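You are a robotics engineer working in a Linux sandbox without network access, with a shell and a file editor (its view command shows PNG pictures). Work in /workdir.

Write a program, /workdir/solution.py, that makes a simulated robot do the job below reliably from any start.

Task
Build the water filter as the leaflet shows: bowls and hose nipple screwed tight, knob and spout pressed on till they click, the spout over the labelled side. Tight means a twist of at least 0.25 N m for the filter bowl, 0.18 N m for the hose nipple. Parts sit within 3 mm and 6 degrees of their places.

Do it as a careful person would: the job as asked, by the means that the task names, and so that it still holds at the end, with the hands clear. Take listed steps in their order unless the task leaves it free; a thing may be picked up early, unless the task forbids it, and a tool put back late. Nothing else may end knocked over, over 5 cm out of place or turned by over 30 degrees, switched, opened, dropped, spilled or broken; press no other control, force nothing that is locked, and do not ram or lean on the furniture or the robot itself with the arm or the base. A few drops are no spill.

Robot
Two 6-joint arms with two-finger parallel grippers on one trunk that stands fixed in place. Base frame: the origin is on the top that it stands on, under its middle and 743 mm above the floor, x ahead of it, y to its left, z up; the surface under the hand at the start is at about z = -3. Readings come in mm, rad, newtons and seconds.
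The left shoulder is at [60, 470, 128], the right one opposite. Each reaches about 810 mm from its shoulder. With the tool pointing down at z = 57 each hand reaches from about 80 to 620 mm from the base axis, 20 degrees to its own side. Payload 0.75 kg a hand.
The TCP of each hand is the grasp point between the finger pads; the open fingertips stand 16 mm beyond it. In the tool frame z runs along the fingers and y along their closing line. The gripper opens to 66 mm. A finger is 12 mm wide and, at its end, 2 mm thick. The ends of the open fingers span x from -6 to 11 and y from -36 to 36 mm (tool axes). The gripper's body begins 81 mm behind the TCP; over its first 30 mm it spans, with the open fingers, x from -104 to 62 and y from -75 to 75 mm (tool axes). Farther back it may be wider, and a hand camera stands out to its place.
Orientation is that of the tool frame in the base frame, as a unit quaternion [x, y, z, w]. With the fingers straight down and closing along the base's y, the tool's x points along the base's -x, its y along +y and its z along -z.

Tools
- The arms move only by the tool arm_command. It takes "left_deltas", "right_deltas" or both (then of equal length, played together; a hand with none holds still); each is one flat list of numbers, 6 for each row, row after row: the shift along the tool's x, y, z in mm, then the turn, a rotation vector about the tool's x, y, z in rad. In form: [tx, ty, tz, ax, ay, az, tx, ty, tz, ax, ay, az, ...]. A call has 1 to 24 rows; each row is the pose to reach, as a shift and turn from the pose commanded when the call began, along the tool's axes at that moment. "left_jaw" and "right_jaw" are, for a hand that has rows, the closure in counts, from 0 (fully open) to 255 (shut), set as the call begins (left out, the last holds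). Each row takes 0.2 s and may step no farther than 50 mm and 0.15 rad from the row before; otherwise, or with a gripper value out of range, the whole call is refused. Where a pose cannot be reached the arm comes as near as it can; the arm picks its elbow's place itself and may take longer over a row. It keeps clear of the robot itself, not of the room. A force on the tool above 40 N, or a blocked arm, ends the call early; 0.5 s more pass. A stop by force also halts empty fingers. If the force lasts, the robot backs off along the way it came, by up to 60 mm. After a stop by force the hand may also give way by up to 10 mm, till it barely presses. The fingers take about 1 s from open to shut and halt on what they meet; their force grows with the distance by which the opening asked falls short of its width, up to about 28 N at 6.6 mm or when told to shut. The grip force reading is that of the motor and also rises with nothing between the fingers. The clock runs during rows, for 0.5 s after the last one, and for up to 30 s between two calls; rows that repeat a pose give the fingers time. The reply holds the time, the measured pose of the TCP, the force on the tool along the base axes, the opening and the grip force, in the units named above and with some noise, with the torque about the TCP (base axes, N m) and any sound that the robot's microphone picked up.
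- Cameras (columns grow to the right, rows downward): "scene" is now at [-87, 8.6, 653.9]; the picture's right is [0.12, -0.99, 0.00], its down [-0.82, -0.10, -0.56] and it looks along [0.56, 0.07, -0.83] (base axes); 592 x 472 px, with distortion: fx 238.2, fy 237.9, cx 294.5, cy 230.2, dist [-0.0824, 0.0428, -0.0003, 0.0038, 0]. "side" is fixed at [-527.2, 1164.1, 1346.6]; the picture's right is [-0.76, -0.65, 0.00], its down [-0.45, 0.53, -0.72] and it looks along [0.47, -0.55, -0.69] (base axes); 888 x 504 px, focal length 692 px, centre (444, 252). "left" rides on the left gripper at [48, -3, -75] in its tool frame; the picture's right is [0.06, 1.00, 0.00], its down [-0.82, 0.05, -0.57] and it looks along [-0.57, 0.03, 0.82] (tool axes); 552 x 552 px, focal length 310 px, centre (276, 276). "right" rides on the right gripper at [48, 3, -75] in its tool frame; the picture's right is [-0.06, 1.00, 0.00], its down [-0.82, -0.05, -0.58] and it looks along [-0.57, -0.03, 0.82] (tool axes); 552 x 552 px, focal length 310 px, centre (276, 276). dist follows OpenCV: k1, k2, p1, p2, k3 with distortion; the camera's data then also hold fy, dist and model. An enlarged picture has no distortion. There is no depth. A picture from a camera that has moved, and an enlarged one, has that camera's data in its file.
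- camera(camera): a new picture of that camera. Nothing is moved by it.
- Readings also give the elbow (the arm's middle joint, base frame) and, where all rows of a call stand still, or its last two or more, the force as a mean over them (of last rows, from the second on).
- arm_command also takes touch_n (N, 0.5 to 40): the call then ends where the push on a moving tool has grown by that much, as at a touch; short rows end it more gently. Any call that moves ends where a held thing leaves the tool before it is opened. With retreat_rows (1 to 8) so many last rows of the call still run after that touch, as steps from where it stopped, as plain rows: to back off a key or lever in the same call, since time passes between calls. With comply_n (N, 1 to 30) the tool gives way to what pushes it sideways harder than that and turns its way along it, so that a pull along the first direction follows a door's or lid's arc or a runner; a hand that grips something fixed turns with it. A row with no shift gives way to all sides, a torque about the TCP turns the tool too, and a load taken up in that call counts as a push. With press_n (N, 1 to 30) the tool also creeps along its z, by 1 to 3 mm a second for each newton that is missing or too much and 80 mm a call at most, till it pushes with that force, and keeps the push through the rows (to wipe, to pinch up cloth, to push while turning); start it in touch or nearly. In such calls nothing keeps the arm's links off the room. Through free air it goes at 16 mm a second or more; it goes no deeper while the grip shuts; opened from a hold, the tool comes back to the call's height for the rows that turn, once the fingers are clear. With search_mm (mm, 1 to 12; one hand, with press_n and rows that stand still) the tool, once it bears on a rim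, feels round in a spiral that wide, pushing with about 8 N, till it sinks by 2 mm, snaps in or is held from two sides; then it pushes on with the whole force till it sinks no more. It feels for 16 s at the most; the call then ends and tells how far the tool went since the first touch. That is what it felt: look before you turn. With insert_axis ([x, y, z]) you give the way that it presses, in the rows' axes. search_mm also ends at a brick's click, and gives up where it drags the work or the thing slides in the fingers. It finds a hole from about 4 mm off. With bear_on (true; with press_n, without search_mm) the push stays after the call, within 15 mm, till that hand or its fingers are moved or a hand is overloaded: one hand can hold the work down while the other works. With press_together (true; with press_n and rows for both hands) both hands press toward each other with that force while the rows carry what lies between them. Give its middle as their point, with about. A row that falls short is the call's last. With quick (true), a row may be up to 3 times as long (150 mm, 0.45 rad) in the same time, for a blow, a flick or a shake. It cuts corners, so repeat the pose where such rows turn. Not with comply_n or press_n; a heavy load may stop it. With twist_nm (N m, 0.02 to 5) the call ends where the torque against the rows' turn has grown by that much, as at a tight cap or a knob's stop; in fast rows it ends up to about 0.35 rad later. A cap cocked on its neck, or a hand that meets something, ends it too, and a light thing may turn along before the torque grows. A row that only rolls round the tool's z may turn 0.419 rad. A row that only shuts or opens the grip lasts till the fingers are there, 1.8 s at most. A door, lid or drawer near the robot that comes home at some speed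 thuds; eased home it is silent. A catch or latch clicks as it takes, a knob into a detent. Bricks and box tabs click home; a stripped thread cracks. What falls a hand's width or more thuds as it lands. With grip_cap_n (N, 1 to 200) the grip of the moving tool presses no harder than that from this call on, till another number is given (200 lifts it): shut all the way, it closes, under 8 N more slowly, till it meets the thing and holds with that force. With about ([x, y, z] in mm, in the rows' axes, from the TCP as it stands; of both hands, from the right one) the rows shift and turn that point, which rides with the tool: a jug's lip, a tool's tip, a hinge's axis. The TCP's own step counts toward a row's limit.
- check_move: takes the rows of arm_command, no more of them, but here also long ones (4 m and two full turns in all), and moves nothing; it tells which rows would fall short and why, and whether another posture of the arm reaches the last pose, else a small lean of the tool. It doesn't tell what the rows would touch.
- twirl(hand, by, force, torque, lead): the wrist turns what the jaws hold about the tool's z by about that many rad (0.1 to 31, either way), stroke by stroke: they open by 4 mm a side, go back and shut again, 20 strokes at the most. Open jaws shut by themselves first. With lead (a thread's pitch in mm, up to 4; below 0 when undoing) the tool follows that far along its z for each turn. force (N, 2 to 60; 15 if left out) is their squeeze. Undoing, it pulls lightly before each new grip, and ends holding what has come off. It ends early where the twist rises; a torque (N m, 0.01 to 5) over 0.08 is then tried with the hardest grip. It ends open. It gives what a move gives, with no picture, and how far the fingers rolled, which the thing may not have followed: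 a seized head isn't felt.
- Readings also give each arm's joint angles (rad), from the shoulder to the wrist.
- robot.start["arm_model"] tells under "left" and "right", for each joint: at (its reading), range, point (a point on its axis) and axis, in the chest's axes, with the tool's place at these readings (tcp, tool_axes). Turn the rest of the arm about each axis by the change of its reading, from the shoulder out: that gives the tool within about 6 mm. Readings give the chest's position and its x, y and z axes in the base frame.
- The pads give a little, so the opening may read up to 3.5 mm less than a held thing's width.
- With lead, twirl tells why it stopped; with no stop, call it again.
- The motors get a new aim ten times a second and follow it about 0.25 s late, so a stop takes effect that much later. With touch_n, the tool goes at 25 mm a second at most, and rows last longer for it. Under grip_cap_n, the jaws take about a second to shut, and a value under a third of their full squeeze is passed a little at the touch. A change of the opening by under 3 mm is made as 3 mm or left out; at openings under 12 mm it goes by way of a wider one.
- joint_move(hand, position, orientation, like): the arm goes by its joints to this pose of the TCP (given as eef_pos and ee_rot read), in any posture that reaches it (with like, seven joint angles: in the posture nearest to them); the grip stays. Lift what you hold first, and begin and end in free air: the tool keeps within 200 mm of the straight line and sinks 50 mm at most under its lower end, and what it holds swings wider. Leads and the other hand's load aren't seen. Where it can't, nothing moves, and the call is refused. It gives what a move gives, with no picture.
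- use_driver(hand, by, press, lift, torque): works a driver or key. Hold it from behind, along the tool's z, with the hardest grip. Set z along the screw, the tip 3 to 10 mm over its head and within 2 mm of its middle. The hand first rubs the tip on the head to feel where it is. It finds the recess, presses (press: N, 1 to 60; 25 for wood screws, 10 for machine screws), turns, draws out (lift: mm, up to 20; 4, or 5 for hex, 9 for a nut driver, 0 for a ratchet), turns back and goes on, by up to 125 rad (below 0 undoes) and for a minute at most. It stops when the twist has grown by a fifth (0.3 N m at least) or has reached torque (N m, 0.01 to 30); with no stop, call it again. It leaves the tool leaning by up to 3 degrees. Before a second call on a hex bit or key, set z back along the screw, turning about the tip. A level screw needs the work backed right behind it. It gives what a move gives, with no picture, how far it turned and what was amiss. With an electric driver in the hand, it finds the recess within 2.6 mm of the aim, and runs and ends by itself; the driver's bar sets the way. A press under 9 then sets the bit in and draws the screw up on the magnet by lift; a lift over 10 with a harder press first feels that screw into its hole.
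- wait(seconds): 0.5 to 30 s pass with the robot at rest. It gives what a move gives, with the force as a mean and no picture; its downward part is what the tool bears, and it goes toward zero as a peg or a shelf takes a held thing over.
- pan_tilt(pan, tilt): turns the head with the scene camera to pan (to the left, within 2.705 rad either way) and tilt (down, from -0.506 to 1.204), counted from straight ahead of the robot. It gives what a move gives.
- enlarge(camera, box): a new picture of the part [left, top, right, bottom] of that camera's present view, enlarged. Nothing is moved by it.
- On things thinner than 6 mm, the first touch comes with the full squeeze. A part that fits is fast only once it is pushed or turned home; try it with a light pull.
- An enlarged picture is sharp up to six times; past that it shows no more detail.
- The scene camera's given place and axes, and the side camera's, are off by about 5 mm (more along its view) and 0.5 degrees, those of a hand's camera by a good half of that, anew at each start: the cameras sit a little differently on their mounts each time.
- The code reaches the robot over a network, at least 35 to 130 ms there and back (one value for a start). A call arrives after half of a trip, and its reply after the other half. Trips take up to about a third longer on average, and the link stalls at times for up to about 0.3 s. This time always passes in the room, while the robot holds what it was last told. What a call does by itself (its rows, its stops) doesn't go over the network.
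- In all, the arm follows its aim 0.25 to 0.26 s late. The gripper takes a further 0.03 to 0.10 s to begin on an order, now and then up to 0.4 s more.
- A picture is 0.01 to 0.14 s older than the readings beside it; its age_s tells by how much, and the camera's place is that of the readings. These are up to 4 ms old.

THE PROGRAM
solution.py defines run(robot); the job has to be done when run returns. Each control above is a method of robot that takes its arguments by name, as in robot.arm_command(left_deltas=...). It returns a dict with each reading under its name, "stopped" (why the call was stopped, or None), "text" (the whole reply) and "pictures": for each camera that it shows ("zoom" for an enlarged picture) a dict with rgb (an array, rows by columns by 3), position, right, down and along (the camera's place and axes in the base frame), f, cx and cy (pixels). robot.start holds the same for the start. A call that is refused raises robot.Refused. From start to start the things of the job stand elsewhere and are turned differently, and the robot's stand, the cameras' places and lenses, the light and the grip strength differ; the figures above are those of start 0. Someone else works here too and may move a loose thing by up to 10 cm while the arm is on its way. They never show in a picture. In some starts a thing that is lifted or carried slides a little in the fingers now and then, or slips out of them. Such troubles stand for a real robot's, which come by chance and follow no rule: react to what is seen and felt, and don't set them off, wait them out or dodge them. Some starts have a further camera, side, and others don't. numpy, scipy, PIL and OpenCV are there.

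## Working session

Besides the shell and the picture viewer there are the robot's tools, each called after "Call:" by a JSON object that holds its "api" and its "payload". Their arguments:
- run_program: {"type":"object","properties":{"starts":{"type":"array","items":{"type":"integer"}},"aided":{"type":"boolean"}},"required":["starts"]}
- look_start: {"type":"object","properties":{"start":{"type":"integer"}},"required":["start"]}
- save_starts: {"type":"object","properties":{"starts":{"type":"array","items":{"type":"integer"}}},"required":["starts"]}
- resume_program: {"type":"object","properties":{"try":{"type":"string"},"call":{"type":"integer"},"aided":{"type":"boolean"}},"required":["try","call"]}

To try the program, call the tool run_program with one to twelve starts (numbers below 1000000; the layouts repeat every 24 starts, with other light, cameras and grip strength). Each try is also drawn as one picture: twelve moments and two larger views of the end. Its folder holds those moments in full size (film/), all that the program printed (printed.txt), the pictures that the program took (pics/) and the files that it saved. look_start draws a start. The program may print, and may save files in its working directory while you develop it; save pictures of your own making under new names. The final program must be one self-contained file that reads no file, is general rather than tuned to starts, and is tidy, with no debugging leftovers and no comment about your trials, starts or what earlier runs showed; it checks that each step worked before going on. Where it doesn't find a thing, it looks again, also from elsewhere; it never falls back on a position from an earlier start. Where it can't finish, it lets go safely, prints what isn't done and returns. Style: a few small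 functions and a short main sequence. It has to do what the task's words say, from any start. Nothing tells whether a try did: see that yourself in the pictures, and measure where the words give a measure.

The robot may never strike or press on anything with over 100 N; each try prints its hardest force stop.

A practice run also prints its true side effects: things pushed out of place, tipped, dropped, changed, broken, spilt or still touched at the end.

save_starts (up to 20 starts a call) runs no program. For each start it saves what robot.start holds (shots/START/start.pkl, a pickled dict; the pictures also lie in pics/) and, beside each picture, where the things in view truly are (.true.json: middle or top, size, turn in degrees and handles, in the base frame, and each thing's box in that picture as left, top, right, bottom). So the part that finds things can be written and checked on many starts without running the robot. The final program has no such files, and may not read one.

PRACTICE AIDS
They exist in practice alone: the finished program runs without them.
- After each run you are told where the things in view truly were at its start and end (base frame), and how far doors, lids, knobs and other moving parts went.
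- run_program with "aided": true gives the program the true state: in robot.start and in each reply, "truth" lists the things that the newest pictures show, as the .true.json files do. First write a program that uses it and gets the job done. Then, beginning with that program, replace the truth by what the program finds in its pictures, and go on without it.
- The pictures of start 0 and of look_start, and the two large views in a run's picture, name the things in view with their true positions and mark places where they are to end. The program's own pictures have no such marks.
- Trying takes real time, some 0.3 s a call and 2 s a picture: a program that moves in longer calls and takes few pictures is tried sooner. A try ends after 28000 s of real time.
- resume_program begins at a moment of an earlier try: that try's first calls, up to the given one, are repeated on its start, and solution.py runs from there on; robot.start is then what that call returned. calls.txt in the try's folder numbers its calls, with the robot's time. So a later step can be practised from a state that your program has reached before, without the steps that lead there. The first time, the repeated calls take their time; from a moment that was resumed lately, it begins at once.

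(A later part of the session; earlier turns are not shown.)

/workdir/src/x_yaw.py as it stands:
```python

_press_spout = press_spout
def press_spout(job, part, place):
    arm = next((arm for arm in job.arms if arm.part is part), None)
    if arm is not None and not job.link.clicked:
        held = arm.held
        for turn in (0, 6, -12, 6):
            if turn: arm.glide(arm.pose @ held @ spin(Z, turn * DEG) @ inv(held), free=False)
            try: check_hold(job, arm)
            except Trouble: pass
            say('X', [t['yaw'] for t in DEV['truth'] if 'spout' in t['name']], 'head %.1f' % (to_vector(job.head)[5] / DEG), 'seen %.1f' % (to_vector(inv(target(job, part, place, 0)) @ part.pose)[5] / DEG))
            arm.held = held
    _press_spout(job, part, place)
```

```bash
cd /workdir && cat src/b_see.py
```

```text
# ------------------------------------------------------------------ shapes
# A piece gives its outline as an eye sees it: points, and normals that point away from the piece.

def circle(count):
    angles = np.arange(count) * 2 * np.pi / count
    return np.c_[np.cos(angles), np.sin(angles), np.zeros(count)]


class Lathe:
    """A solid of revolution about z; its profile (radius, height) runs anticlockwise."""
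    GRID = 4

    def __init__(self, profile, centre=(0, 0, 0), tinted=True):
        self.profile, self.centre, self.tinted = np.array(profile, float), np.array(centre, float), tinted
        self.sides = np.roll(self.profile, -1, 0) - self.profile
        self.normals = unit(self.sides[:, ::-1] * [1, -1])
        self.low = np.array([0, self.profile[:, 1].min() - 1])
        corners = np.round((self.profile - self.low) * self.GRID).astype(np.int32)
        self.section = cv2.fillPoly(np.zeros(corners.max(0)[::-1] + 3, np.uint8), [corners], 1)

    def hides(self, points, eye):
        middle = self.centre + [0, 0, self.profile[:, 1].mean()]
        size, way = norm(self.profile - [0, self.profile[:, 1].mean()], axis=1).max(), unit(eye - points)
        steps = np.maximum(((middle - points) * way).sum(1)[:, None] + np.arange(-size, size, 1.3), 2)
        sight = points[:, None] - self.centre + way[:, None] * steps[..., None]
        cell = (np.stack([np.hypot(sight[..., 0], sight[..., 1]), sight[..., 2]], -1) - self.low) * self.GRID
        cell = np.clip(cell + 0.5, 0, np.array(self.section.shape[::-1]) - 1).astype(int)
        return self.section[cell[..., 1], cell[..., 0]].any(1)

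    def outline(self, eye):
        local, up = eye - self.centre, np.array([0, 0, 1.0])
        found = []
        for (r, z), side, before, after in zip(self.profile, self.sides, np.roll(self.normals, 1, 0), self.normals):
            if r > 0 and before[0] * after[1] > before[1] * after[0] + 0.05:
                spokes = circle(int(16 + 1.5 * r))
                points = spokes * r + up * z
                sight = local - points
                faces = [spokes * n[0] + up * n[1] for n in (before, after)]
                facing = [(face * sight).sum(1) > 0 for face in faces]
                shows = (facing[0] != facing[1]) | (facing[0] & (before @ after < 0.4))
                outward = unit(faces[0] + faces[1])
                normals = unit(np.cross(np.cross(up, spokes), sight))
                normals *= np.sign((normals * outward).sum(1))[:, None]
                found.append(np.c_[points, normals, outward][shows])
            if after[0] > 0.3 and norm(side) > 3:
                cosine = (after[0] * r - after[1] * (local[2] - z)) / (after[0] * norm(local[:2]) + 1e-9)
                steps = [r, z] + np.linspace(0, 1, int(norm(side) / 2.5) + 3)[1:-1, None] * side
                for sign in (-1, 1) if abs(cosine) < 1 else ():
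                    angle = np.arctan2(local[1], local[0]) + sign * np.arccos(cosine)
                    plane = np.array([[np.cos(angle), np.sin(angle), 0], up])
                    found.append(np.c_[steps @ plane, np.tile(after @ plane, (len(steps), 2))])
        found = np.vstack(found)
        points = found[:, :3] + self.centre
        shows = ~self.hides(points + 0.5 * found[:, 6:], eye)
        return points[shows], found[shows, 3:6]


class Block:
    """A flat polygon, or a convex solid of which the given edges may show."""
    tinted = False

    def __init__(self, corners, edges=((0, 1), (1, 2), (2, 3), (3, 0)), spacing=7.0):
        self.corners, self.edges, self.spacing = np.array(corners, float), edges, spacing

    def outline(self, eye):
        found = [np.zeros((0, 6))]
        for a, b in self.corners[np.array(self.edges)]:
            normal = unit(np.cross(b - a, eye - a))
            offsets = (self.corners - a) @ normal
            if offsets.min() > -1e-4 or offsets.max() < 1e-4:
                points = np.linspace(a, b, int(norm(b - a) / self.spacing) + 3)[1:-1]
                found.append(np.c_[points, np.tile(-np.sign(offsets.sum()) * normal, (len(points), 1))])
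        return np.hsplit(np.vstack(found), 2)


class Tube:
    """A bent pipe."""
    tinted = False

    def __init__(self, line, radius):
        self.line, self.radius = np.array(line, float), radius

    def outline(self, eye):
        normals = unit(np.cross(np.gradient(self.line, axis=0), eye - self.line))
        normals = np.r_[normals, -normals]
        return np.r_[self.line, self.line] + self.radius * normals, normals


class Shape:
    """Pieces made to a scale; its core is some points inside the pieces that have its colour."""

    def __init__(self, pieces, colour='', scale=1.0):
        self.pieces, self.colour, self.scale = pieces, colour, scale
        rims = [piece.outline(np.array([x, 0, 400])) for piece in pieces if piece.tinted for x in (-250, 250)]
        core = np.vstack([points - 1.8 * normals for points, normals in rims] or [np.zeros(3)])
        self.core = scale * core[::len(core) // 30 + 1]

    def outline(self, eye):
        points, normals = zip(*(piece.outline(eye / self.scale) for piece in self.pieces))
        return np.vstack(points) * self.scale, np.vstack(normals)

    def hides(self, points, eye):
        solids = [piece for piece in self.pieces if isinstance(piece, Lathe)]
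        return np.any([solid.hides(points / self.scale, eye / self.scale) for solid in solids], 0)


def rectangle(x0, x1, y0, y1, z):
    return [(x0, y0, z), (x1, y0, z), (x1, y1, z), (x0, y1, z)]


def finger_section(opening, back):
    """The corners of the left finger's cross-section, so far back from its tip, in tool axes."""
    return np.array(rectangle(-1.55 - 0.356 * back, 8.61 + 0.195 * back, opening / 2 + 0.12 + 0.098 * back,
                              opening / 2 + 0.94 + 0.461 * back, 17.06 - back))


def fingers(opening, length):
    corners = np.r_[finger_section(opening, 0), finger_section(opening, length)]
    edges = [(k, (k + 1) % 4) for k in range(4)] + [(k, k + 4) for k in range(4)]
    return Shape([Block(corners * [1, side, 1], edges, 1.5) for side in (1, -1)])


# ------------------------------------------------------------------ pictures

COLOURS = {  # hue in degrees, saturation and value: each from, to
    'blue': ((185, 255), (0.35, 1), (0.12, 1)),
    'green': ((75, 175), (0.3, 1), (0.1, 1)),
    'red': ((335, 388), (0.5, 1), (0.15, 1)),
    'orange': ((355, 405), (0.45, 1), (0.2, 1)),
    'black': ((0, 360), (0, 1), (0, 0.3)),
    'grey': ((0, 360), (0, 0.3), (0.13, 0.8)),
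    'white': ((0, 360), (0, 0.35), (0.3, 1)),
    '': ((0, 360), (0, 1), (0, 1)),
}


class View:
    """An undistorted picture with the pose of its camera; it should show at `least` that share of a thing."""

    def __init__(self, picture, pose, least=0.7):
        self.pose, self.focal, self.least = pose, picture['f'], least
        self.centre = np.array([picture['cx'], picture['cy']]) - 0.5
        self.rgb = cv2.GaussianBlur(picture['rgb'].astype(np.float32), (0, 0), 0.8)
        self.clear = np.zeros(self.rgb.shape[:2], np.uint8)
        self.clear[4:-4, 4:-4] = 1
        self.blockers, self.layers = [], {}

    def project(self, points):
        local = (points - origin(self.pose)) @ self.pose[:3, :3]
        return local[..., :2] / np.maximum(local[..., 2:], 5) * self.focal + self.centre

    def density(self, point):
        """Pixels per mm at a point."""
        return self.focal / max((point - origin(self.pose)) @ self.pose[:3, 2], 30)

    def mask(self, corners):
        hull = cv2.convexHull(np.round(self.project(corners)).astype(np.int32))
        cv2.fillConvexPoly(self.clear, hull, 0)
        cv2.polylines(self.clear, [hull], True, 0, int(1.6 * self.density(corners[0])) + 3)

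    def read(self, layer, pixels):
        x, y = (np.clip(pixels[..., k] + 0.5, 0, layer.shape[1 - k] - 1).astype(int) for k in (0, 1))
        return layer[y, x]

    def shows(self, points):
        return self.read(self.clear, self.project(points)) > 0

    def tint(self, colour):
        if colour not in self.layers:
            hue, saturation, value = cv2.split(cv2.cvtColor(self.rgb / 255, cv2.COLOR_RGB2HSV))
            (h0, h1), (s0, s1), (v0, v1) = COLOURS[colour]
            self.layers[colour] = (((hue - h0) % 360 <= h1 - h0) & (s0 <= saturation) & (saturation <= s1)
                                   & (v0 <= value) & (value <= v1))
        return self.layers[colour]

    def agreement(self, pixels, across, blur):
        """From -1 to 1: how well the edges near the pixels run square to the directions `across`."""
        blur = 1.5 ** round(np.log(max(blur, 1)) / np.log(1.5))
        if blur not in self.layers:
            slope = (cv2.Sobel(self.rgb, -1, 1, 0) + 1j * cv2.Sobel(self.rgb, -1, 0, 1)) / 8
            square = (slope ** 2).sum(2)
            sums = np.dstack([square.real, square.imag, (abs(slope) ** 2).sum(2)]).astype(np.float32)
            sums = cv2.GaussianBlur(sums, (0, 0), blur)
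            self.layers[blur] = np.int8(np.round(127 * sums[..., :2] / (sums[..., 2:] + 6 + 14 / blur)))
        grain, square = self.read(self.layers[blur], pixels), (across @ [1, 1j]) ** 2 / 127
        return grain[..., 0] * square.real + grain[..., 1] * square.imag

    def outline(self, shape, pose):
        """The points of the shape's unhidden outline, and its normals in the picture."""
        points, normals = shape.outline(origin(inv(pose) @ self.pose))
        shows = np.ones(len(points), bool)
        for blocker, place in self.blockers:
            seen_from = inv(place)
            shows &= ~blocker.hides(apply(seen_from @ pose, points + 0.5 * normals), origin(seen_from @ self.pose))
        points, normals = points[shows], normals[shows]
        across = self.project(apply(pose, points + 0.1 * normals)) - self.project(apply(pose, points))
        return points, unit(across)


def colour_match(view, shape, poses):
    """Scores, up to 1, for how much of the shape has its colour at each pose."""
    pixels = view.project(apply(poses, shape.core))
    clear = view.read(view.clear, pixels)
    tinted = clear * view.read(view.tint(shape.colour), pixels)
    share = tinted.sum(-1) / np.maximum(clear.sum(-1), 0.4 * len(shape.core))
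    return np.minimum(share / 0.7, 1) if shape.colour else np.ones_like(share)


def match(view, shape, poses, slack):
    """Scores, up to 1, for how well the shape fits the picture at many like poses, within `slack` mm."""
    middle = poses[len(poses) // 2]
    points, across = (column[::len(column) // 90 + 1] for column in view.outline(shape, middle))
    pixels = view.project(apply(poses, points))
    clear = view.read(view.clear, pixels)
    agreement = (clear * view.agreement(pixels, across, slack * view.density(origin(middle)))).sum(1)
    return agreement / np.maximum(clear.sum(1), max(view.least * len(points), 10)) * colour_match(view, shape, poses)


def search(view, shape, pose, grid, count, slack=1.5):
    """The best `count` scores and poses for the shape, shifted from a pose by each point of a grid."""
    grid = grid[view.shows(grid + apply(pose, shape.core).mean(0))]
    blocks, found = grid // 45 @ [1000, 1, 0], []
    for block in np.unique(blocks):
        poses = shift(*grid[blocks == block].T) @ pose
        poses = poses[colour_match(view, shape, poses) > 0.5]
        if len(poses):
            scores = match(view, shape, poses, slack)
            found.append((scores.max(), poses[scores.argmax()].copy()))
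    return [(score, pose) for score, pose in apart(found)[:count] if score > 0.15]


def apart(found, gap=25):
    """The (score, pose, ...) entries, best first, without those that lie close to a better one."""
    kept = []
    for entry in sorted(found, key=lambda entry: -entry[0]):
        if all(norm(origin(entry[1] - other[1])[:2]) > gap for other in kept):
            kept.append(entry)
    return kept


def hunt(views, shape, pose, spread, frame, slack):
    """A coarse fit: tries ever narrower clouds of poses, spread about `frame` by `spread`."""
    mean, cloud = np.zeros(6), np.diag(spread)
    for share in np.geomspace(slack, 0.7, 7):
        tries = mean + RANDOM.normal(size=(1201, 6)) @ cloud
        tries[600] = mean
        poses = frame @ to_pose(tries) @ inv(frame) @ pose
        kept = tries[np.argsort(sum(match(view, shape, poses, share) for view in views))[-40:]]
        mean, cloud = kept.mean(0), 1.2 * np.linalg.cholesky(np.cov(kept.T) + np.diag(0.02 * spread + 1e-7) ** 2).T
    return frame @ to_pose(mean) @ inv(frame) @ pose


@dataclass
class Edges:
    """Outline points, and where their edges were found in a picture."""
    view: View
    points: np.ndarray
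    pixels: np.ndarray
    across: np.ndarray
    density: float
    expected: float

    def misses(self, pose):
        """How far, in mm, the points at this pose lie from their edges."""
        return ((self.view.project(apply(pose, self.points)) - self.pixels) * self.across).sum(1) / self.density


def find_edges(view, shape, pose, reach):
    points, across = view.outline(shape, pose)
    density = view.density(apply(pose, points).mean(0) if len(points) else origin(pose))
    pixels = view.project(apply(pose, points))
    clear = view.read(view.clear, pixels) > 0
    expected = max(clear.sum(), 0.35 * len(points), 15)
    points, across, pixels = points[clear], across[clear], pixels[clear]
    if not len(points):
        return Edges(view, points, pixels, across, density, expected)
    span = max(1.5, reach * density)
    steps = np.arange(-int(2 * span) - 3, int(2 * span) + 4) / 2
    line = (pixels[:, None] + across[:, None] * steps[:, None]).astype(np.float32)
    colours = cv2.remap(view.rgb, line, None, cv2.INTER_LINEAR, borderMode=cv2.BORDER_REPLICATE)
    jump = norm(colours[:, 4:] - colours[:, :-4], axis=2)
    left, peak, right, steps = jump[:, :-2], jump[:, 1:-1], jump[:, 2:], steps[3:-3]
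    merit = (peak >= left) * (peak >= right) * peak / (peak + 15) * (1 - 0.4 * (steps / span) ** 2)
    pick = np.arange(len(points)), merit.argmax(1)
    between = 0.25 * (left - right)[pick] / np.minimum((left - 2 * peak + right)[pick], -1e-6)
    pixels = pixels + across * (steps[pick[1]] + np.clip(between, -0.5, 0.5))[:, None]
    good = (merit[pick] > 0.2) & (view.agreement(pixels, across, 1.5) > 0.2) & (view.read(view.clear, pixels) > 0)
    return Edges(view, points[good], pixels[good], across[good], density, expected)


def refine(views, shape, pose, spread, frame=None, reaches=(2.5, 1.6, 1.0, 0.6)):
    """Fits a pose to the edges; it is known within `spread` about `frame`. Also gives the share of edges that fit."""
    frame = pose if frame is None else frame
    rest = inv(frame) @ pose

    def posed(x):
        return frame @ to_pose(x * spread) @ rest

    x = np.zeros(6)
    for reach in reaches:
        found = [find_edges(view, shape, posed(x), reach) for view in views]
        grains = [max(0.2, 0.25 * reach, 0.5 / edges.density) for edges in found]
        x = solve(lambda x: np.concatenate([edges.misses(posed(x)) / (1.5 * grain)
                                            for edges, grain in zip(found, grains)]), x, 0.7, 2)
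    fits = sum((abs(edges.misses(posed(x))) < 2 * grain).sum() for edges, grain in zip(found, grains))
    return posed(x), fits / sum(edges.expected for edges in found)
```

Call:
{"api": "run_program", "payload": {"starts": [168,169,170,171,172,173,144,145,146,147,154,158], "aided": true}}

```text
start 168: the program ran to its end; ended at 1204 s after 832 calls; force stops 0; side effects: none; picture: runs/035_start168/film.png
truly, at the start (base frame, mm): rubber seal middle [242.0, 575.0, 16.0], turned -91.0 degrees; sediment cartridge middle [477.0, 290.0, 50.0], turned -60.0 degrees; end plug middle [95.0, -93.0, 11.0], turned -56.0 degrees; rubber seal middle [241.0, 495.0, 16.0], turned -91.0 degrees; carbon cartridge middle [475.0, 401.0, 50.0], turned -105.0 degrees; end plug middle [423.0, -52.0, 11.0], turned -90.0 degrees; rubber seal middle [239.0, 414.0, 16.0], turned -91.0 degrees; clay cartridge middle [412.0, 197.0, 50.0], turned -95.0 degrees; end plug middle [290.0, -177.0, 11.0], turned -107.0 degrees; inlet sieve middle [418.0, 310.0, 12.0], turned -73.0 degrees; filter bowl middle [416.0, 57.0, 72.0], turned -60.0 degrees; filter bowl middle [510.0, -7.0, 72.0], turned -99.0 degrees; filter bowl middle [425.0, -155.0, 72.0], turned -55.0 degrees; hose nipple middle [345.0, 463.0, 21.0], turned -108.0 degrees; filter tap knob middle [119.0, -180.0, 9.0], turned -65.0 degrees; filter spout middle [307.0, -303.0, 107.0], turned -87.0 degrees
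truly, at the end (base frame, mm): rubber seal middle [305.0, 203.0, 38.0], turned 17.0 degrees; sediment cartridge middle [305.0, 204.0, 89.0], turned -80.0 degrees; end plug middle [305.0, 203.0, 147.0], turned -17.0 degrees; rubber seal middle [299.0, 104.0, 38.0], turned -97.0 degrees; carbon cartridge middle [298.0, 103.0, 89.0], turned -155.0 degrees; end plug middle [291.0, 4.0, 146.0], turned -94.0 degrees; rubber seal middle [292.0, 4.0, 38.0], turned -112.0 degrees; clay cartridge middle [291.0, 3.0, 89.0], turned -114.0 degrees; end plug middle [298.0, 103.0, 145.0], turned -37.0 degrees; inlet sieve middle [310.0, 287.0, 56.0], turned -79.0 degrees; filter bowl middle [305.0, 204.0, 114.0], turned -84.0 degrees; filter bowl middle [298.0, 104.0, 114.0], turned -154.0 degrees; filter bowl middle [292.0, 3.0, 114.0], turned -65.0 degrees; hose nipple middle [310.0, 287.0, 71.0], turned -113.0 degrees; filter tap knob middle [312.0, -86.0, 57.0], turned -175.0 degrees; filter spout middle [220.0, -80.0, 127.0], turned -94.0 degrees
The filter is built.
real 2155 s, cpu 188, 213 MB

start 169: the program ran to its end; ended at 1301 s after 880 calls; force stops 0; side effects: none; picture: runs/035_start169/film.png
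truly, at the start (base frame, mm): rubber seal middle [204.0, 449.0, 16.0], turned -101.0 degrees; sediment cartridge middle [445.0, 196.0, 50.0], turned -84.0 degrees; end plug middle [158.0, -170.0, 12.0], turned -129.0 degrees; rubber seal middle [190.0, 378.0, 16.0], turned -101.0 degrees; carbon cartridge middle [434.0, 345.0, 50.0], turned -87.0 degrees; end plug middle [171.0, -258.0, 12.0], turned -122.0 degrees; rubber seal middle [176.0, 307.0, 16.0], turned -101.0 degrees; clay cartridge middle [437.0, 90.0, 50.0], turned -63.0 degrees; end plug middle [332.0, -246.0, 12.0], turned -93.0 degrees; inlet sieve middle [339.0, 311.0, 13.0], turned -97.0 degrees; filter bowl middle [411.0, -118.0, 70.0], turned -98.0 degrees; filter bowl middle [531.0, -155.0, 70.0], turned -95.0 degrees; filter bowl middle [416.0, -238.0, 70.0], turned -122.0 degrees; hose nipple middle [461.0, 280.0, 21.0], turned -61.0 degrees; filter tap knob middle [298.0, -308.0, 10.0], turned -69.0 degrees; filter spout middle [378.0, -430.0, 104.0], turned -102.0 degrees
truly, at the end (base frame, mm): rubber seal middle [283.0, -86.0, 37.0], turned 61.0 degrees; sediment cartridge middle [287.0, 108.0, 86.0], turned -101.0 degrees; end plug middle [287.0, 108.0, 140.0], turned -100.0 degrees; rubber seal middle [285.0, 10.0, 37.0], turned 169.0 degrees; carbon cartridge middle [286.0, 12.0, 86.0], turned -133.0 degrees; end plug middle [286.0, 12.0, 140.0], turned -63.0 degrees; rubber seal middle [288.0, 108.0, 37.0], turned 31.0 degrees; clay cartridge middle [283.0, -86.0, 86.0], turned -94.0 degrees; end plug middle [283.0, -86.0, 140.0], turned 86.0 degrees; inlet sieve middle [289.0, 187.0, 55.0], turned -115.0 degrees; filter bowl middle [288.0, 108.0, 111.0], turned -5.0 degrees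; filter bowl middle [285.0, 11.0, 111.0], turned 44.0 degrees; filter bowl middle [283.0, -86.0, 111.0], turned 31.0 degrees; hose nipple middle [289.0, 187.0, 70.0], turned 153.0 degrees; filter tap knob middle [307.0, -170.0, 56.0], turned -131.0 degrees; filter spout middle [218.0, -167.0, 123.0], turned -94.0 degrees
The filter is built.
real 2119 s, cpu 188, 218 MB

start 170: the program ran to its end; ended at 1465 s after 968 calls; force stops 0; side effects: none; picture: runs/035_start170/film.png
truly, at the start (base frame, mm): rubber seal middle [151.0, 343.0, 9.0], turned -62.0 degrees; sediment cartridge middle [403.0, 149.0, 41.0], turned -92.0 degrees; end plug middle [119.0, -352.0, 4.0], turned -120.0 degrees; rubber seal middle [185.0, 279.0, 9.0], turned -62.0 degrees; carbon cartridge middle [396.0, 238.0, 41.0], turned -92.0 degrees; end plug middle [204.0, -365.0, 4.0], turned -105.0 degrees; rubber seal middle [219.0, 215.0, 9.0], turned -62.0 degrees; clay cartridge middle [393.0, -13.0, 41.0], turned -86.0 degrees; end plug middle [395.0, -277.0, 4.0], turned -83.0 degrees; inlet sieve middle [364.0, 96.0, 5.0], turned -93.0 degrees; filter bowl middle [471.0, -164.0, 61.0], turned -76.0 degrees; filter bowl middle [481.0, -270.0, 61.0], turned -101.0 degrees; filter bowl middle [448.0, -369.0, 61.0], turned -83.0 degrees; hose nipple middle [332.0, 251.0, 14.0], turned -80.0 degrees; filter tap knob middle [270.0, -449.0, 3.0], turned -120.0 degrees; filter spout middle [257.0, -550.0, 93.0], turned -65.0 degrees
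truly, at the end (base frame, mm): rubber seal middle [279.0, -175.0, 29.0], turned -167.0 degrees; sediment cartridge middle [281.0, 11.0, 76.0], turned -106.0 degrees; end plug middle [278.0, -82.0, 128.0], turned 180.0 degrees; rubber seal middle [280.0, -80.0, 29.0], turned -171.0 degrees; carbon cartridge middle [279.0, -82.0, 76.0], turned -92.0 degrees; end plug middle [281.0, 11.0, 128.0], turned -166.0 degrees; rubber seal middle [280.0, 11.0, 29.0], turned -170.0 degrees; clay cartridge middle [278.0, -174.0, 76.0], turned -86.0 degrees; end plug middle [278.0, -174.0, 128.0], turned 171.0 degrees; inlet sieve middle [282.0, 88.0, 46.0], turned 40.0 degrees; filter bowl middle [281.0, 12.0, 100.0], turned -149.0 degrees; filter bowl middle [279.0, -174.0, 100.0], turned 169.0 degrees; filter bowl middle [280.0, -81.0, 100.0], turned -142.0 degrees; hose nipple middle [282.0, 88.0, 60.0], turned 2.0 degrees; filter tap knob middle [302.0, -255.0, 47.0], turned -169.0 degrees; filter spout middle [217.0, -254.0, 111.0], turned -91.0 degrees
The filter is built.
real 2454 s, cpu 203, 214 MB

start 171: the program ran to its end; ended at 1259 s after 886 calls; force stops 0; side effects: none; picture: runs/035_start171/film.png
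truly, at the start (base frame, mm): rubber seal middle [196.0, 560.0, 18.0], turned -76.0 degrees; sediment cartridge middle [423.0, 387.0, 51.0], turned -93.0 degrees; end plug middle [103.0, -75.0, 12.0], turned -71.0 degrees; rubber seal middle [213.0, 492.0, 18.0], turned -76.0 degrees; carbon cartridge middle [415.0, 459.0, 51.0], turned -85.0 degrees; end plug middle [203.0, -160.0, 12.0], turned -102.0 degrees; rubber seal middle [230.0, 423.0, 18.0], turned -76.0 degrees; clay cartridge middle [398.0, 150.0, 51.0], turned -119.0 degrees; end plug middle [291.0, -197.0, 12.0], turned -97.0 degrees; inlet sieve middle [295.0, 365.0, 13.0], turned -88.0 degrees; filter bowl middle [400.0, -20.0, 72.0], turned -87.0 degrees; filter bowl middle [432.0, -125.0, 72.0], turned -97.0 degrees; filter bowl middle [447.0, -216.0, 72.0], turned -103.0 degrees; hose nipple middle [322.0, 449.0, 22.0], turned -62.0 degrees; filter tap knob middle [208.0, -226.0, 10.0], turned -65.0 degrees; filter spout middle [381.0, -302.0, 106.0], turned -127.0 degrees
truly, at the end (base frame, mm): rubber seal middle [289.0, 202.0, 38.0], turned -139.0 degrees; sediment cartridge middle [288.0, 201.0, 88.0], turned -96.0 degrees; end plug middle [288.0, 201.0, 145.0], turned -44.0 degrees; rubber seal middle [283.0, 104.0, 38.0], turned -169.0 degrees; carbon cartridge middle [284.0, 103.0, 88.0], turned -133.0 degrees; end plug middle [283.0, 103.0, 143.0], turned -60.0 degrees; rubber seal middle [277.0, 5.0, 38.0], turned -156.0 degrees; clay cartridge middle [277.0, 5.0, 88.0], turned -138.0 degrees; end plug middle [278.0, 5.0, 143.0], turned -40.0 degrees; inlet sieve middle [293.0, 282.0, 57.0], turned -108.0 degrees; filter bowl middle [288.0, 202.0, 113.0], turned -124.0 degrees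; filter bowl middle [283.0, 103.0, 113.0], turned -74.0 degrees; filter bowl middle [278.0, 5.0, 113.0], turned -110.0 degrees; hose nipple middle [293.0, 283.0, 71.0], turned -150.0 degrees; filter tap knob middle [300.0, -82.0, 57.0], turned -174.0 degrees; filter spout middle [209.0, -75.0, 125.0], turned -96.0 degrees
The filter is built.
real 2201 s, cpu 187, 215 MB

start 172: the program ran to its end; ended at 1321 s after 913 calls; force stops 0; side effects: none; picture: runs/035_start172/film.png
truly, at the start (base frame, mm): rubber seal middle [266.0, 589.0, 16.0], turned -93.0 degrees; sediment cartridge middle [481.0, 284.0, 52.0], turned -56.0 degrees; end plug middle [81.0, -110.0, 12.0], turned -65.0 degrees; rubber seal middle [262.0, 510.0, 16.0], turned -93.0 degrees; carbon cartridge middle [480.0, 373.0, 52.0], turned -67.0 degrees; end plug middle [172.0, -151.0, 12.0], turned -121.0 degrees; rubber seal middle [258.0, 432.0, 16.0], turned -93.0 degrees; clay cartridge middle [398.0, 233.0, 52.0], turned -97.0 degrees; end plug middle [401.0, -176.0, 12.0], turned -85.0 degrees; inlet sieve middle [416.0, 338.0, 13.0], turned -73.0 degrees; filter bowl middle [469.0, 46.0, 73.0], turned -117.0 degrees; filter bowl middle [445.0, -96.0, 73.0], turned -68.0 degrees; filter bowl middle [495.0, -191.0, 73.0], turned -87.0 degrees; hose nipple middle [405.0, 434.0, 22.0], turned -92.0 degrees; filter tap knob middle [245.0, -200.0, 10.0], turned -102.0 degrees; filter spout middle [322.0, -333.0, 109.0], turned -121.0 degrees
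truly, at the end (base frame, mm): rubber seal middle [285.0, 217.0, 39.0], turned 42.0 degrees; sediment cartridge middle [285.0, 217.0, 90.0], turned -86.0 degrees; end plug middle [285.0, 217.0, 147.0], turned -19.0 degrees; rubber seal middle [286.0, 115.0, 39.0], turned -154.0 degrees; carbon cartridge middle [285.0, 116.0, 90.0], turned 124.0 degrees; end plug middle [286.0, 116.0, 148.0], turned -106.0 degrees; rubber seal middle [286.0, 15.0, 39.0], turned -153.0 degrees; clay cartridge middle [286.0, 15.0, 90.0], turned 143.0 degrees; end plug middle [287.0, 15.0, 149.0], turned -97.0 degrees; inlet sieve middle [285.0, 301.0, 58.0], turned -103.0 degrees; filter bowl middle [285.0, 218.0, 116.0], turned -119.0 degrees; filter bowl middle [285.0, 116.0, 116.0], turned -54.0 degrees; filter bowl middle [286.0, 14.0, 116.0], turned -89.0 degrees; hose nipple middle [285.0, 302.0, 73.0], turned 54.0 degrees; filter tap knob middle [313.0, -73.0, 58.0], turned -177.0 degrees; filter spout middle [219.0, -74.0, 129.0], turned -90.0 degrees
Setback: the left arm was stopped: stopped in row 6 (left hand): the held thing left the tool; the commanded pose is now the measured one.
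Setback: the plug is not in its place.
The filter is built.
real 2302 s, cpu 241, 224 MB

start 173: the program ran to its end; ended at 1280 s after 875 calls; force stops 0; side effects: none; picture: runs/035_start173/film.png
truly, at the start (base frame, mm): rubber seal middle [208.0, 581.0, 15.0], turned -93.0 degrees; sediment cartridge middle [404.0, 409.0, 45.0], turned -94.0 degrees; end plug middle [149.0, 26.0, 9.0], turned -112.0 degrees; rubber seal middle [205.0, 506.0, 15.0], turned -93.0 degrees; carbon cartridge middle [421.0, 491.0, 45.0], turned -101.0 degrees; end plug middle [236.0, -157.0, 9.0], turned -98.0 degrees; rubber seal middle [201.0, 431.0, 15.0], turned -93.0 degrees; clay cartridge middle [408.0, 276.0, 45.0], turned -70.0 degrees; end plug middle [281.0, -88.0, 9.0], turned -94.0 degrees; inlet sieve middle [394.0, 356.0, 10.0], turned -79.0 degrees; filter bowl middle [384.0, 133.0, 64.0], turned -93.0 degrees; filter bowl middle [425.0, -22.0, 64.0], turned -116.0 degrees; filter bowl middle [516.0, -32.0, 64.0], turned -86.0 degrees; hose nipple middle [354.0, 501.0, 18.0], turned -66.0 degrees; filter tap knob middle [296.0, -163.0, 7.0], turned -53.0 degrees; filter spout middle [289.0, -279.0, 96.0], turned -62.0 degrees
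truly, at the end (base frame, mm): rubber seal middle [266.0, 248.0, 33.0], turned -136.0 degrees; sediment cartridge middle [265.0, 248.0, 79.0], turned -122.0 degrees; end plug middle [265.0, 248.0, 131.0], turned -82.0 degrees; rubber seal middle [268.0, 63.0, 33.0], turned -166.0 degrees; carbon cartridge middle [266.0, 157.0, 79.0], turned -163.0 degrees; end plug middle [267.0, 64.0, 130.0], turned -142.0 degrees; rubber seal middle [265.0, 157.0, 33.0], turned -154.0 degrees; clay cartridge middle [267.0, 64.0, 79.0], turned -100.0 degrees; end plug middle [266.0, 157.0, 130.0], turned -65.0 degrees; inlet sieve middle [264.0, 323.0, 50.0], turned -4.0 degrees; filter bowl middle [265.0, 248.0, 103.0], turned -165.0 degrees; filter bowl middle [266.0, 156.0, 103.0], turned 157.0 degrees; filter bowl middle [268.0, 65.0, 103.0], turned -129.0 degrees; hose nipple middle [263.0, 323.0, 64.0], turned 54.0 degrees; filter tap knob middle [293.0, -14.0, 51.0], turned -129.0 degrees; filter spout middle [209.0, -14.0, 114.0], turned -93.0 degrees
Setback: the left arm was stopped: stopped in row 5 (left hand): the held thing left the tool; the commanded pose is now the measured one.
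The filter is built.
real 2284 s, cpu 197, 222 MB

start 144: the program ran to its end; ended at 1252 s after 882 calls; force stops 0; side effects: none; picture: runs/035_start144/film.png
truly, at the start (base frame, mm): rubber seal middle [242.0, 575.0, 16.0], turned -91.0 degrees; sediment cartridge middle [477.0, 290.0, 50.0], turned -60.0 degrees; end plug middle [95.0, -93.0, 11.0], turned -56.0 degrees; rubber seal middle [241.0, 495.0, 16.0], turned -91.0 degrees; carbon cartridge middle [475.0, 401.0, 50.0], turned -105.0 degrees; end plug middle [423.0, -52.0, 11.0], turned -90.0 degrees; rubber seal middle [239.0, 414.0, 16.0], turned -91.0 degrees; clay cartridge middle [412.0, 197.0, 50.0], turned -95.0 degrees; end plug middle [290.0, -177.0, 11.0], turned -107.0 degrees; inlet sieve middle [418.0, 310.0, 12.0], turned -73.0 degrees; filter bowl middle [416.0, 57.0, 72.0], turned -60.0 degrees; filter bowl middle [510.0, -7.0, 72.0], turned -99.0 degrees; filter bowl middle [425.0, -155.0, 72.0], turned -55.0 degrees; hose nipple middle [345.0, 463.0, 21.0], turned -108.0 degrees; filter tap knob middle [119.0, -180.0, 9.0], turned -65.0 degrees; filter spout middle [307.0, -303.0, 107.0], turned -87.0 degrees
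truly, at the end (base frame, mm): rubber seal middle [303.0, 203.0, 38.0], turned 40.0 degrees; sediment cartridge middle [305.0, 204.0, 89.0], turned -79.0 degrees; end plug middle [305.0, 204.0, 146.0], turned -16.0 degrees; rubber seal middle [293.0, 2.0, 38.0], turned -155.0 degrees; carbon cartridge middle [299.0, 104.0, 89.0], turned -154.0 degrees; end plug middle [292.0, 4.0, 145.0], turned -92.0 degrees; rubber seal middle [299.0, 103.0, 38.0], turned -153.0 degrees; clay cartridge middle [292.0, 4.0, 89.0], turned -114.0 degrees; end plug middle [299.0, 105.0, 145.0], turned -36.0 degrees; inlet sieve middle [311.0, 286.0, 56.0], turned -79.0 degrees; filter bowl middle [305.0, 204.0, 114.0], turned -83.0 degrees; filter bowl middle [298.0, 104.0, 114.0], turned -167.0 degrees; filter bowl middle [292.0, 3.0, 114.0], turned -49.0 degrees; hose nipple middle [310.0, 287.0, 71.0], turned -112.0 degrees; filter tap knob middle [312.0, -86.0, 57.0], turned -175.0 degrees; filter spout middle [220.0, -79.0, 127.0], turned -96.0 degrees
The filter is built.
real 2184 s, cpu 191, 213 MB

start 145: the program ran to its end; ended at 1261 s after 871 calls; force stops 0; side effects: none; picture: runs/035_start145/film.png
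truly, at the start (base frame, mm): rubber seal middle [204.0, 449.0, 16.0], turned -101.0 degrees; sediment cartridge middle [445.0, 196.0, 50.0], turned -84.0 degrees; end plug middle [158.0, -170.0, 12.0], turned -129.0 degrees; rubber seal middle [190.0, 378.0, 16.0], turned -101.0 degrees; carbon cartridge middle [434.0, 345.0, 50.0], turned -87.0 degrees; end plug middle [171.0, -258.0, 12.0], turned -122.0 degrees; rubber seal middle [176.0, 307.0, 16.0], turned -101.0 degrees; clay cartridge middle [437.0, 90.0, 50.0], turned -63.0 degrees; end plug middle [332.0, -246.0, 12.0], turned -93.0 degrees; inlet sieve middle [339.0, 311.0, 13.0], turned -97.0 degrees; filter bowl middle [411.0, -118.0, 70.0], turned -98.0 degrees; filter bowl middle [531.0, -155.0, 70.0], turned -95.0 degrees; filter bowl middle [416.0, -238.0, 70.0], turned -122.0 degrees; hose nipple middle [461.0, 280.0, 21.0], turned -61.0 degrees; filter tap knob middle [298.0, -308.0, 10.0], turned -69.0 degrees; filter spout middle [378.0, -430.0, 104.0], turned -102.0 degrees
truly, at the end (base frame, mm): rubber seal middle [282.0, -87.0, 37.0], turned 77.0 degrees; sediment cartridge middle [287.0, 108.0, 86.0], turned -100.0 degrees; end plug middle [287.0, 107.0, 140.0], turned -114.0 degrees; rubber seal middle [284.0, 11.0, 37.0], turned 168.0 degrees; carbon cartridge middle [285.0, 12.0, 86.0], turned -132.0 degrees; end plug middle [285.0, 12.0, 140.0], turned -63.0 degrees; rubber seal middle [287.0, 108.0, 37.0], turned 43.0 degrees; clay cartridge middle [282.0, -85.0, 86.0], turned -93.0 degrees; end plug middle [282.0, -86.0, 141.0], turned 87.0 degrees; inlet sieve middle [288.0, 186.0, 55.0], turned -129.0 degrees; filter bowl middle [287.0, 107.0, 111.0], turned -19.0 degrees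; filter bowl middle [285.0, 11.0, 111.0], turned 47.0 degrees; filter bowl middle [283.0, -86.0, 111.0], turned 28.0 degrees; hose nipple middle [289.0, 187.0, 70.0], turned 154.0 degrees; filter tap knob middle [307.0, -170.0, 56.0], turned -130.0 degrees; filter spout middle [218.0, -167.0, 123.0], turned -93.0 degrees
The filter is built.
real 2156 s, cpu 187, 216 MB

start 146: the program ran to its end; ended at 1330 s after 893 calls; force stops 0; side effects: none; picture: runs/035_start146/film.png
truly, at the start (base frame, mm): rubber seal middle [151.0, 343.0, 9.0], turned -62.0 degrees; sediment cartridge middle [403.0, 149.0, 41.0], turned -92.0 degrees; end plug middle [119.0, -352.0, 4.0], turned -120.0 degrees; rubber seal middle [185.0, 279.0, 9.0], turned -62.0 degrees; carbon cartridge middle [396.0, 238.0, 41.0], turned -92.0 degrees; end plug middle [204.0, -365.0, 4.0], turned -105.0 degrees; rubber seal middle [219.0, 215.0, 9.0], turned -62.0 degrees; clay cartridge middle [393.0, -13.0, 41.0], turned -86.0 degrees; end plug middle [395.0, -277.0, 4.0], turned -83.0 degrees; inlet sieve middle [364.0, 96.0, 5.0], turned -93.0 degrees; filter bowl middle [471.0, -164.0, 61.0], turned -76.0 degrees; filter bowl middle [481.0, -270.0, 61.0], turned -101.0 degrees; filter bowl middle [448.0, -369.0, 61.0], turned -83.0 degrees; hose nipple middle [332.0, 251.0, 14.0], turned -80.0 degrees; filter tap knob middle [270.0, -449.0, 3.0], turned -120.0 degrees; filter spout middle [257.0, -550.0, 93.0], turned -65.0 degrees
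truly, at the end (base frame, mm): rubber seal middle [278.0, -174.0, 29.0], turned -167.0 degrees; sediment cartridge middle [280.0, 12.0, 76.0], turned -107.0 degrees; end plug middle [279.0, -174.0, 130.0], turned -150.0 degrees; rubber seal middle [279.0, -81.0, 29.0], turned -169.0 degrees; carbon cartridge middle [280.0, -80.0, 76.0], turned -92.0 degrees; end plug middle [280.0, 12.0, 128.0], turned 149.0 degrees; rubber seal middle [281.0, 13.0, 29.0], turned -169.0 degrees; clay cartridge middle [279.0, -173.0, 76.0], turned -86.0 degrees; end plug middle [280.0, -80.0, 128.0], turned 21.0 degrees; inlet sieve middle [281.0, 88.0, 46.0], turned 41.0 degrees; filter bowl middle [280.0, 12.0, 100.0], turned -163.0 degrees; filter bowl middle [278.0, -174.0, 100.0], turned -174.0 degrees; filter bowl middle [279.0, -81.0, 100.0], turned -156.0 degrees; hose nipple middle [281.0, 88.0, 60.0], turned -2.0 degrees; filter tap knob middle [302.0, -254.0, 47.0], turned -167.0 degrees; filter spout middle [217.0, -254.0, 111.0], turned -89.0 degrees
The filter is built.
real 2282 s, cpu 187, 219 MB

start 147: the program ran to its end; ended at 1364 s after 942 calls; force stops 0; side effects: none; picture: runs/035_start147/film.png
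truly, at the start (base frame, mm): rubber seal middle [196.0, 560.0, 18.0], turned -76.0 degrees; sediment cartridge middle [423.0, 387.0, 51.0], turned -93.0 degrees; end plug middle [103.0, -75.0, 12.0], turned -71.0 degrees; rubber seal middle [213.0, 492.0, 18.0], turned -76.0 degrees; carbon cartridge middle [415.0, 459.0, 51.0], turned -85.0 degrees; end plug middle [203.0, -160.0, 12.0], turned -102.0 degrees; rubber seal middle [230.0, 423.0, 18.0], turned -76.0 degrees; clay cartridge middle [398.0, 150.0, 51.0], turned -119.0 degrees; end plug middle [291.0, -197.0, 12.0], turned -97.0 degrees; inlet sieve middle [295.0, 365.0, 13.0], turned -88.0 degrees; filter bowl middle [400.0, -20.0, 72.0], turned -87.0 degrees; filter bowl middle [432.0, -125.0, 72.0], turned -97.0 degrees; filter bowl middle [447.0, -216.0, 72.0], turned -103.0 degrees; hose nipple middle [322.0, 449.0, 22.0], turned -62.0 degrees; filter tap knob middle [208.0, -226.0, 10.0], turned -65.0 degrees; filter spout middle [381.0, -302.0, 106.0], turned -127.0 degrees
truly, at the end (base frame, mm): rubber seal middle [288.0, 203.0, 38.0], turned -140.0 degrees; sediment cartridge middle [288.0, 203.0, 88.0], turned -95.0 degrees; end plug middle [288.0, 203.0, 145.0], turned -44.0 degrees; rubber seal middle [278.0, 5.0, 38.0], turned -156.0 degrees; carbon cartridge middle [283.0, 105.0, 88.0], turned -132.0 degrees; end plug middle [283.0, 104.0, 143.0], turned -72.0 degrees; rubber seal middle [282.0, 104.0, 38.0], turned -154.0 degrees; clay cartridge middle [278.0, 6.0, 88.0], turned -138.0 degrees; end plug middle [277.0, 6.0, 143.0], turned -40.0 degrees; inlet sieve middle [292.0, 283.0, 57.0], turned -108.0 degrees; filter bowl middle [288.0, 203.0, 113.0], turned -124.0 degrees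; filter bowl middle [283.0, 104.0, 113.0], turned -58.0 degrees; filter bowl middle [278.0, 6.0, 113.0], turned -95.0 degrees; hose nipple middle [292.0, 284.0, 71.0], turned -148.0 degrees; filter tap knob middle [300.0, -81.0, 57.0], turned -173.0 degrees; filter spout middle [210.0, -76.0, 125.0], turned -94.0 degrees
Setback: a pose is beyond the right arm.
The filter is built.
real 2336 s, cpu 207, 220 MB

start 154: the program ran to its end; ended at 1335 s after 935 calls; force stops 0; side effects: none; picture: runs/035_start154/film.png
truly, at the start (base frame, mm): rubber seal middle [273.0, 530.0, 11.0], turned -101.0 degrees; sediment cartridge middle [433.0, 330.0, 46.0], turned -106.0 degrees; end plug middle [143.0, -60.0, 7.0], turned -104.0 degrees; rubber seal middle [258.0, 454.0, 11.0], turned -101.0 degrees; carbon cartridge middle [488.0, 393.0, 46.0], turned -104.0 degrees; end plug middle [275.0, -188.0, 7.0], turned -116.0 degrees; rubber seal middle [244.0, 379.0, 11.0], turned -101.0 degrees; clay cartridge middle [437.0, 245.0, 46.0], turned -120.0 degrees; end plug middle [378.0, -194.0, 7.0], turned -78.0 degrees; inlet sieve middle [356.0, 365.0, 8.0], turned -125.0 degrees; filter bowl middle [433.0, 74.0, 68.0], turned -95.0 degrees; filter bowl middle [422.0, -112.0, 68.0], turned -102.0 degrees; filter bowl middle [461.0, -222.0, 68.0], turned -96.0 degrees; hose nipple middle [355.0, 467.0, 17.0], turned -79.0 degrees; filter tap knob middle [139.0, -149.0, 5.0], turned -113.0 degrees; filter spout middle [397.0, -374.0, 103.0], turned -78.0 degrees
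truly, at the end (base frame, mm): rubber seal middle [295.0, -10.0, 34.0], turned -163.0 degrees; sediment cartridge middle [306.0, 190.0, 84.0], turned -139.0 degrees; end plug middle [306.0, 189.0, 140.0], turned -79.0 degrees; rubber seal middle [300.0, 91.0, 34.0], turned -148.0 degrees; carbon cartridge middle [301.0, 89.0, 84.0], turned -152.0 degrees; end plug middle [301.0, 89.0, 140.0], turned 135.0 degrees; rubber seal middle [305.0, 189.0, 34.0], turned -134.0 degrees; clay cartridge middle [296.0, -10.0, 84.0], turned -153.0 degrees; end plug middle [296.0, -9.0, 141.0], turned 24.0 degrees; inlet sieve middle [309.0, 273.0, 52.0], turned -144.0 degrees; filter bowl middle [306.0, 190.0, 110.0], turned -102.0 degrees; filter bowl middle [301.0, 90.0, 110.0], turned -80.0 degrees; filter bowl middle [297.0, -10.0, 110.0], turned -73.0 degrees; hose nipple middle [309.0, 272.0, 67.0], turned 141.0 degrees; filter tap knob middle [319.0, -98.0, 53.0], turned 143.0 degrees; filter spout middle [227.0, -93.0, 122.0], turned -94.0 degrees
Setback: the plug is not where it was.
Setback: the spout does not point over the labelled side.
The filter is built.
real 2405 s, cpu 213, 219 MB

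start 158: the program ran to its end; ended at 1381 s after 909 calls; force stops 0; side effects: none; picture: runs/035_start158/film.png
truly, at the start (base frame, mm): rubber seal middle [196.0, 450.0, 9.0], turned -94.0 degrees; sediment cartridge middle [471.0, 229.0, 43.0], turned -89.0 degrees; end plug middle [203.0, -277.0, 4.0], turned -89.0 degrees; rubber seal middle [191.0, 376.0, 9.0], turned -94.0 degrees; carbon cartridge middle [404.0, 377.0, 43.0], turned -101.0 degrees; end plug middle [441.0, -124.0, 4.0], turned -82.0 degrees; rubber seal middle [186.0, 303.0, 9.0], turned -94.0 degrees; clay cartridge middle [405.0, 175.0, 43.0], turned -65.0 degrees; end plug middle [400.0, -299.0, 4.0], turned -73.0 degrees; inlet sieve middle [284.0, 302.0, 5.0], turned -115.0 degrees; filter bowl middle [442.0, -38.0, 64.0], turned -75.0 degrees; filter bowl middle [459.0, -197.0, 64.0], turned -97.0 degrees; filter bowl middle [528.0, -299.0, 64.0], turned -120.0 degrees; hose nipple middle [473.0, 288.0, 14.0], turned -58.0 degrees; filter tap knob middle [285.0, -379.0, 3.0], turned -75.0 degrees; filter spout middle [412.0, -407.0, 99.0], turned -95.0 degrees
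truly, at the end (base frame, mm): rubber seal middle [307.0, -100.0, 31.0], turned -14.0 degrees; sediment cartridge middle [303.0, 99.0, 81.0], turned -117.0 degrees; end plug middle [302.0, 99.0, 136.0], turned -177.0 degrees; rubber seal middle [306.0, 0.0, 31.0], turned -168.0 degrees; carbon cartridge middle [304.0, -1.0, 81.0], turned -144.0 degrees; end plug middle [308.0, -101.0, 137.0], turned 10.0 degrees; rubber seal middle [302.0, 100.0, 31.0], turned -154.0 degrees; clay cartridge middle [308.0, -101.0, 81.0], turned -62.0 degrees; end plug middle [304.0, -2.0, 137.0], turned -116.0 degrees; inlet sieve middle [300.0, 180.0, 49.0], turned -129.0 degrees; filter bowl middle [302.0, 99.0, 106.0], turned -92.0 degrees; filter bowl middle [308.0, -100.0, 106.0], turned -99.0 degrees; filter bowl middle [305.0, -1.0, 106.0], turned -106.0 degrees; hose nipple middle [300.0, 180.0, 64.0], turned 110.0 degrees; filter tap knob middle [336.0, -186.0, 50.0], turned -57.0 degrees; filter spout middle [245.0, -188.0, 119.0], turned -89.0 degrees
The filter is built.
real 2327 s, cpu 196, 214 MB
```

```bash
cd /workdir; for r in runs/035_*; do echo $r; grep -h " X \|see inspect spout\|TROUBLE" $r/log.txt | cut -c1-170; done
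```

```text
runs/035_start144
[855 1217s] X [-95.0] head -4.1 seen -0.3
[858 1221s] X [-89.0] head -4.1 seen 6.2
[861 1226s] X [-101.0] head -4.1 seen -6.7
[864 1230s] X [-95.0] head -4.1 seen -0.1
[880 1245s]  see inspect spout r score 0.38 0.39 moved [ 0.7 -0.7 -0.6] tilt [-0.   0.7] head [ -36.5 -188.9    1.9] gap 40.1
runs/035_start145
[847 1228s] X [-91.0] head -0.8 seen 0.4
[850 1233s] X [-85.0] head -0.8 seen 6.4
[853 1238s] X [-98.0] head -0.8 seen -6.4
[856 1240s] X [-92.0] head -0.8 seen -0.6
[869 1253s]  see inspect spout r score 0.36 0.40 moved [ 0.8 -0.8 -0.6] tilt [-0.3  1.1] head [ -36.5 -189.     1.9] gap 40.6
runs/035_start146
[869 1300s] X [-89.0] head -0.7 seen 0.1
[872 1303s] X [-83.0] head -0.7 seen 5.6
[875 1306s] X [-95.0] head -0.7 seen -5.8
[878 1310s] X [-89.0] head -0.7 seen 0.2
[891 1323s]  see inspect spout r score 0.41 0.49 moved [ 0.8 -0.6 -1.1] tilt [-0.3  0.5] head [ -36.4 -188.8    1.4] gap 40.0
runs/035_start147
[860 1257s] TROUBLE a pose is beyond the right arm ['within_reach', 'glide', 'line_up', 'put', 'move', 'bring']
[920 1332s] X [-93.0] head -3.0 seen 0.1
[923 1336s] X [-87.0] head -3.0 seen 5.7
[926 1341s] X [-99.0] head -3.0 seen -6.3
[929 1345s] X [-93.0] head -3.0 seen 0.4
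[940 1357s]  see inspect spout r score 0.39 0.40 moved [ 0.9 -0.5 -1. ] tilt [-0.1  0.5] head [ -36.3 -188.6    1.4] gap 39.8
runs/035_start154
[391 586s] TROUBLE the plug is not where it was ['check_place', 'grasp', 'move', 'bring', 'fit', 'persist']
[840 1240s] X [-87.0] head -2.8 seen -1.3
[843 1244s] X [-81.0] head -2.8 seen 4.5
[846 1248s] X [-92.0] head -2.8 seen -9.2
[849 1253s] X [-86.0] head -2.8 seen -1.6
[897 1293s]  see inspect spout r score 0.31 0.43 moved [ 1.3 -0.1  0.2] tilt [-2.1  0.5] head [ -36.  -188.3    2.7] gap 40.2
[897 1293s] TROUBLE the spout does not point over the labelled side ['press_spout', 'fasten', 'fit', 'persist', 'run', '<module>']
[933 1327s]  see inspect spout r score 0.47 0.48 moved [ 0.9 -0.7 -0.6] tilt [0.  0.6] head [ -36.4 -188.9    1.9] gap 40.0
runs/035_start158
[886 1351s] X [-88.0] head 2.0 seen -0.1
[889 1354s] X [-82.0] head 2.0 seen 6.0
[892 1358s] X [-94.0] head 2.0 seen -5.3
[895 1362s] X [-88.0] head 2.0 seen 0.0
[907 1374s]  see inspect spout r score 0.41 0.45 moved [ 1.  -0.5 -0.8] tilt [-0.4  0.6] head [ -36.3 -188.8    1.7] gap 40.1
runs/035_start168
[808 1170s] X [-94.0] head -5.0 seen 0.6
[811 1175s] X [-88.0] head -5.0 seen 6.7
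[814 1180s] X [-100.0] head -5.0 seen -5.1
[817 1184s] X [-94.0] head -5.0 seen 0.8
[830 1197s]  see inspect spout r score 0.42 0.41 moved [ 1.2  0.  -0.3] tilt [-0.6  0.1] head [ -36.1 -188.1    2.2] gap 40.1
runs/035_start169
[857 1266s] X [-92.0] head -1.4 seen -1.9
[860 1270s] X [-86.0] head -1.4 seen 5.2
[863 1275s] X [-99.0] head -1.4 seen -8.4
[866 1280s] X [-93.0] head -1.4 seen -3.4
[878 1292s]  see inspect spout r score 0.36 0.40 moved [ 1.1 -1.1 -0.7] tilt [-0.3  1.3] head [ -36.1 -189.3    1.8] gap 40.3
runs/035_start170
[944 1436s] X [-91.0] head -0.5 seen -0.2
[947 1440s] X [-85.0] head -0.5 seen 4.2
[950 1443s] X [-96.0] head -0.5 seen -6.0
[953 1447s] X [-90.0] head -0.5 seen -0.5
[966 1458s]  see inspect spout r score 0.41 0.43 moved [ 0.7 -0.9 -0.6] tilt [0.1 1. ] head [ -36.5 -189.2    1.8] gap 40.2
runs/035_start171
[860 1224s] X [-95.0] head -3.3 seen 0.2
[863 1229s] X [-89.0] head -3.3 seen 5.6
[866 1233s] X [-101.0] head -3.3 seen -6.8
[869 1237s] X [-96.0] head -3.3 seen -0.1
[884 1252s]  see inspect spout r score 0.32 0.38 moved [ 0.8 -0.7 -1.1] tilt [-0.2  1.4] head [ -36.5 -188.9    1.4] gap 39.9
runs/035_start172
[292 470s] TROUBLE the left arm was stopped: stopped in row 6 (left hand): the held thing left the tool; the commanded pose is now the measured one ['follow', 'travel', '
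[479 718s] TROUBLE the plug is not in its place ['inspect', 'bring', 'fit', 'persist', 'run', '<module>']
[889 1289s] X [-90.0] head 0.2 seen 0.4
[892 1293s] X [-84.0] head 0.2 seen 6.8
[895 1298s] X [-96.0] head 0.2 seen -5.2
[898 1302s] X [-90.0] head 0.2 seen 1.3
[911 1314s]  see inspect spout r score 0.46 0.48 moved [ 0.9 -0.1 -1. ] tilt [-0.   0.1] head [ -36.4 -188.3    1.5] gap 40.3
runs/035_start173
[332 530s] TROUBLE the left arm was stopped: stopped in row 5 (left hand): the held thing left the tool; the commanded pose is now the measured one ['follow', 'glide', 'l
[854 1250s] X [-92.0] head 0.8 seen -1.2
[857 1254s] X [-86.0] head 0.8 seen 5.5
[860 1257s] X [-98.0] head 0.8 seen -7.1
[863 1262s] X [-92.0] head 0.8 seen -1.3
[873 1272s]  see inspect spout r score 0.38 0.39 moved [ 0.3 -0.2 -1.8] tilt [-0.3  0.5] head [ -37.  -188.4    0.5] gap 40.0
```

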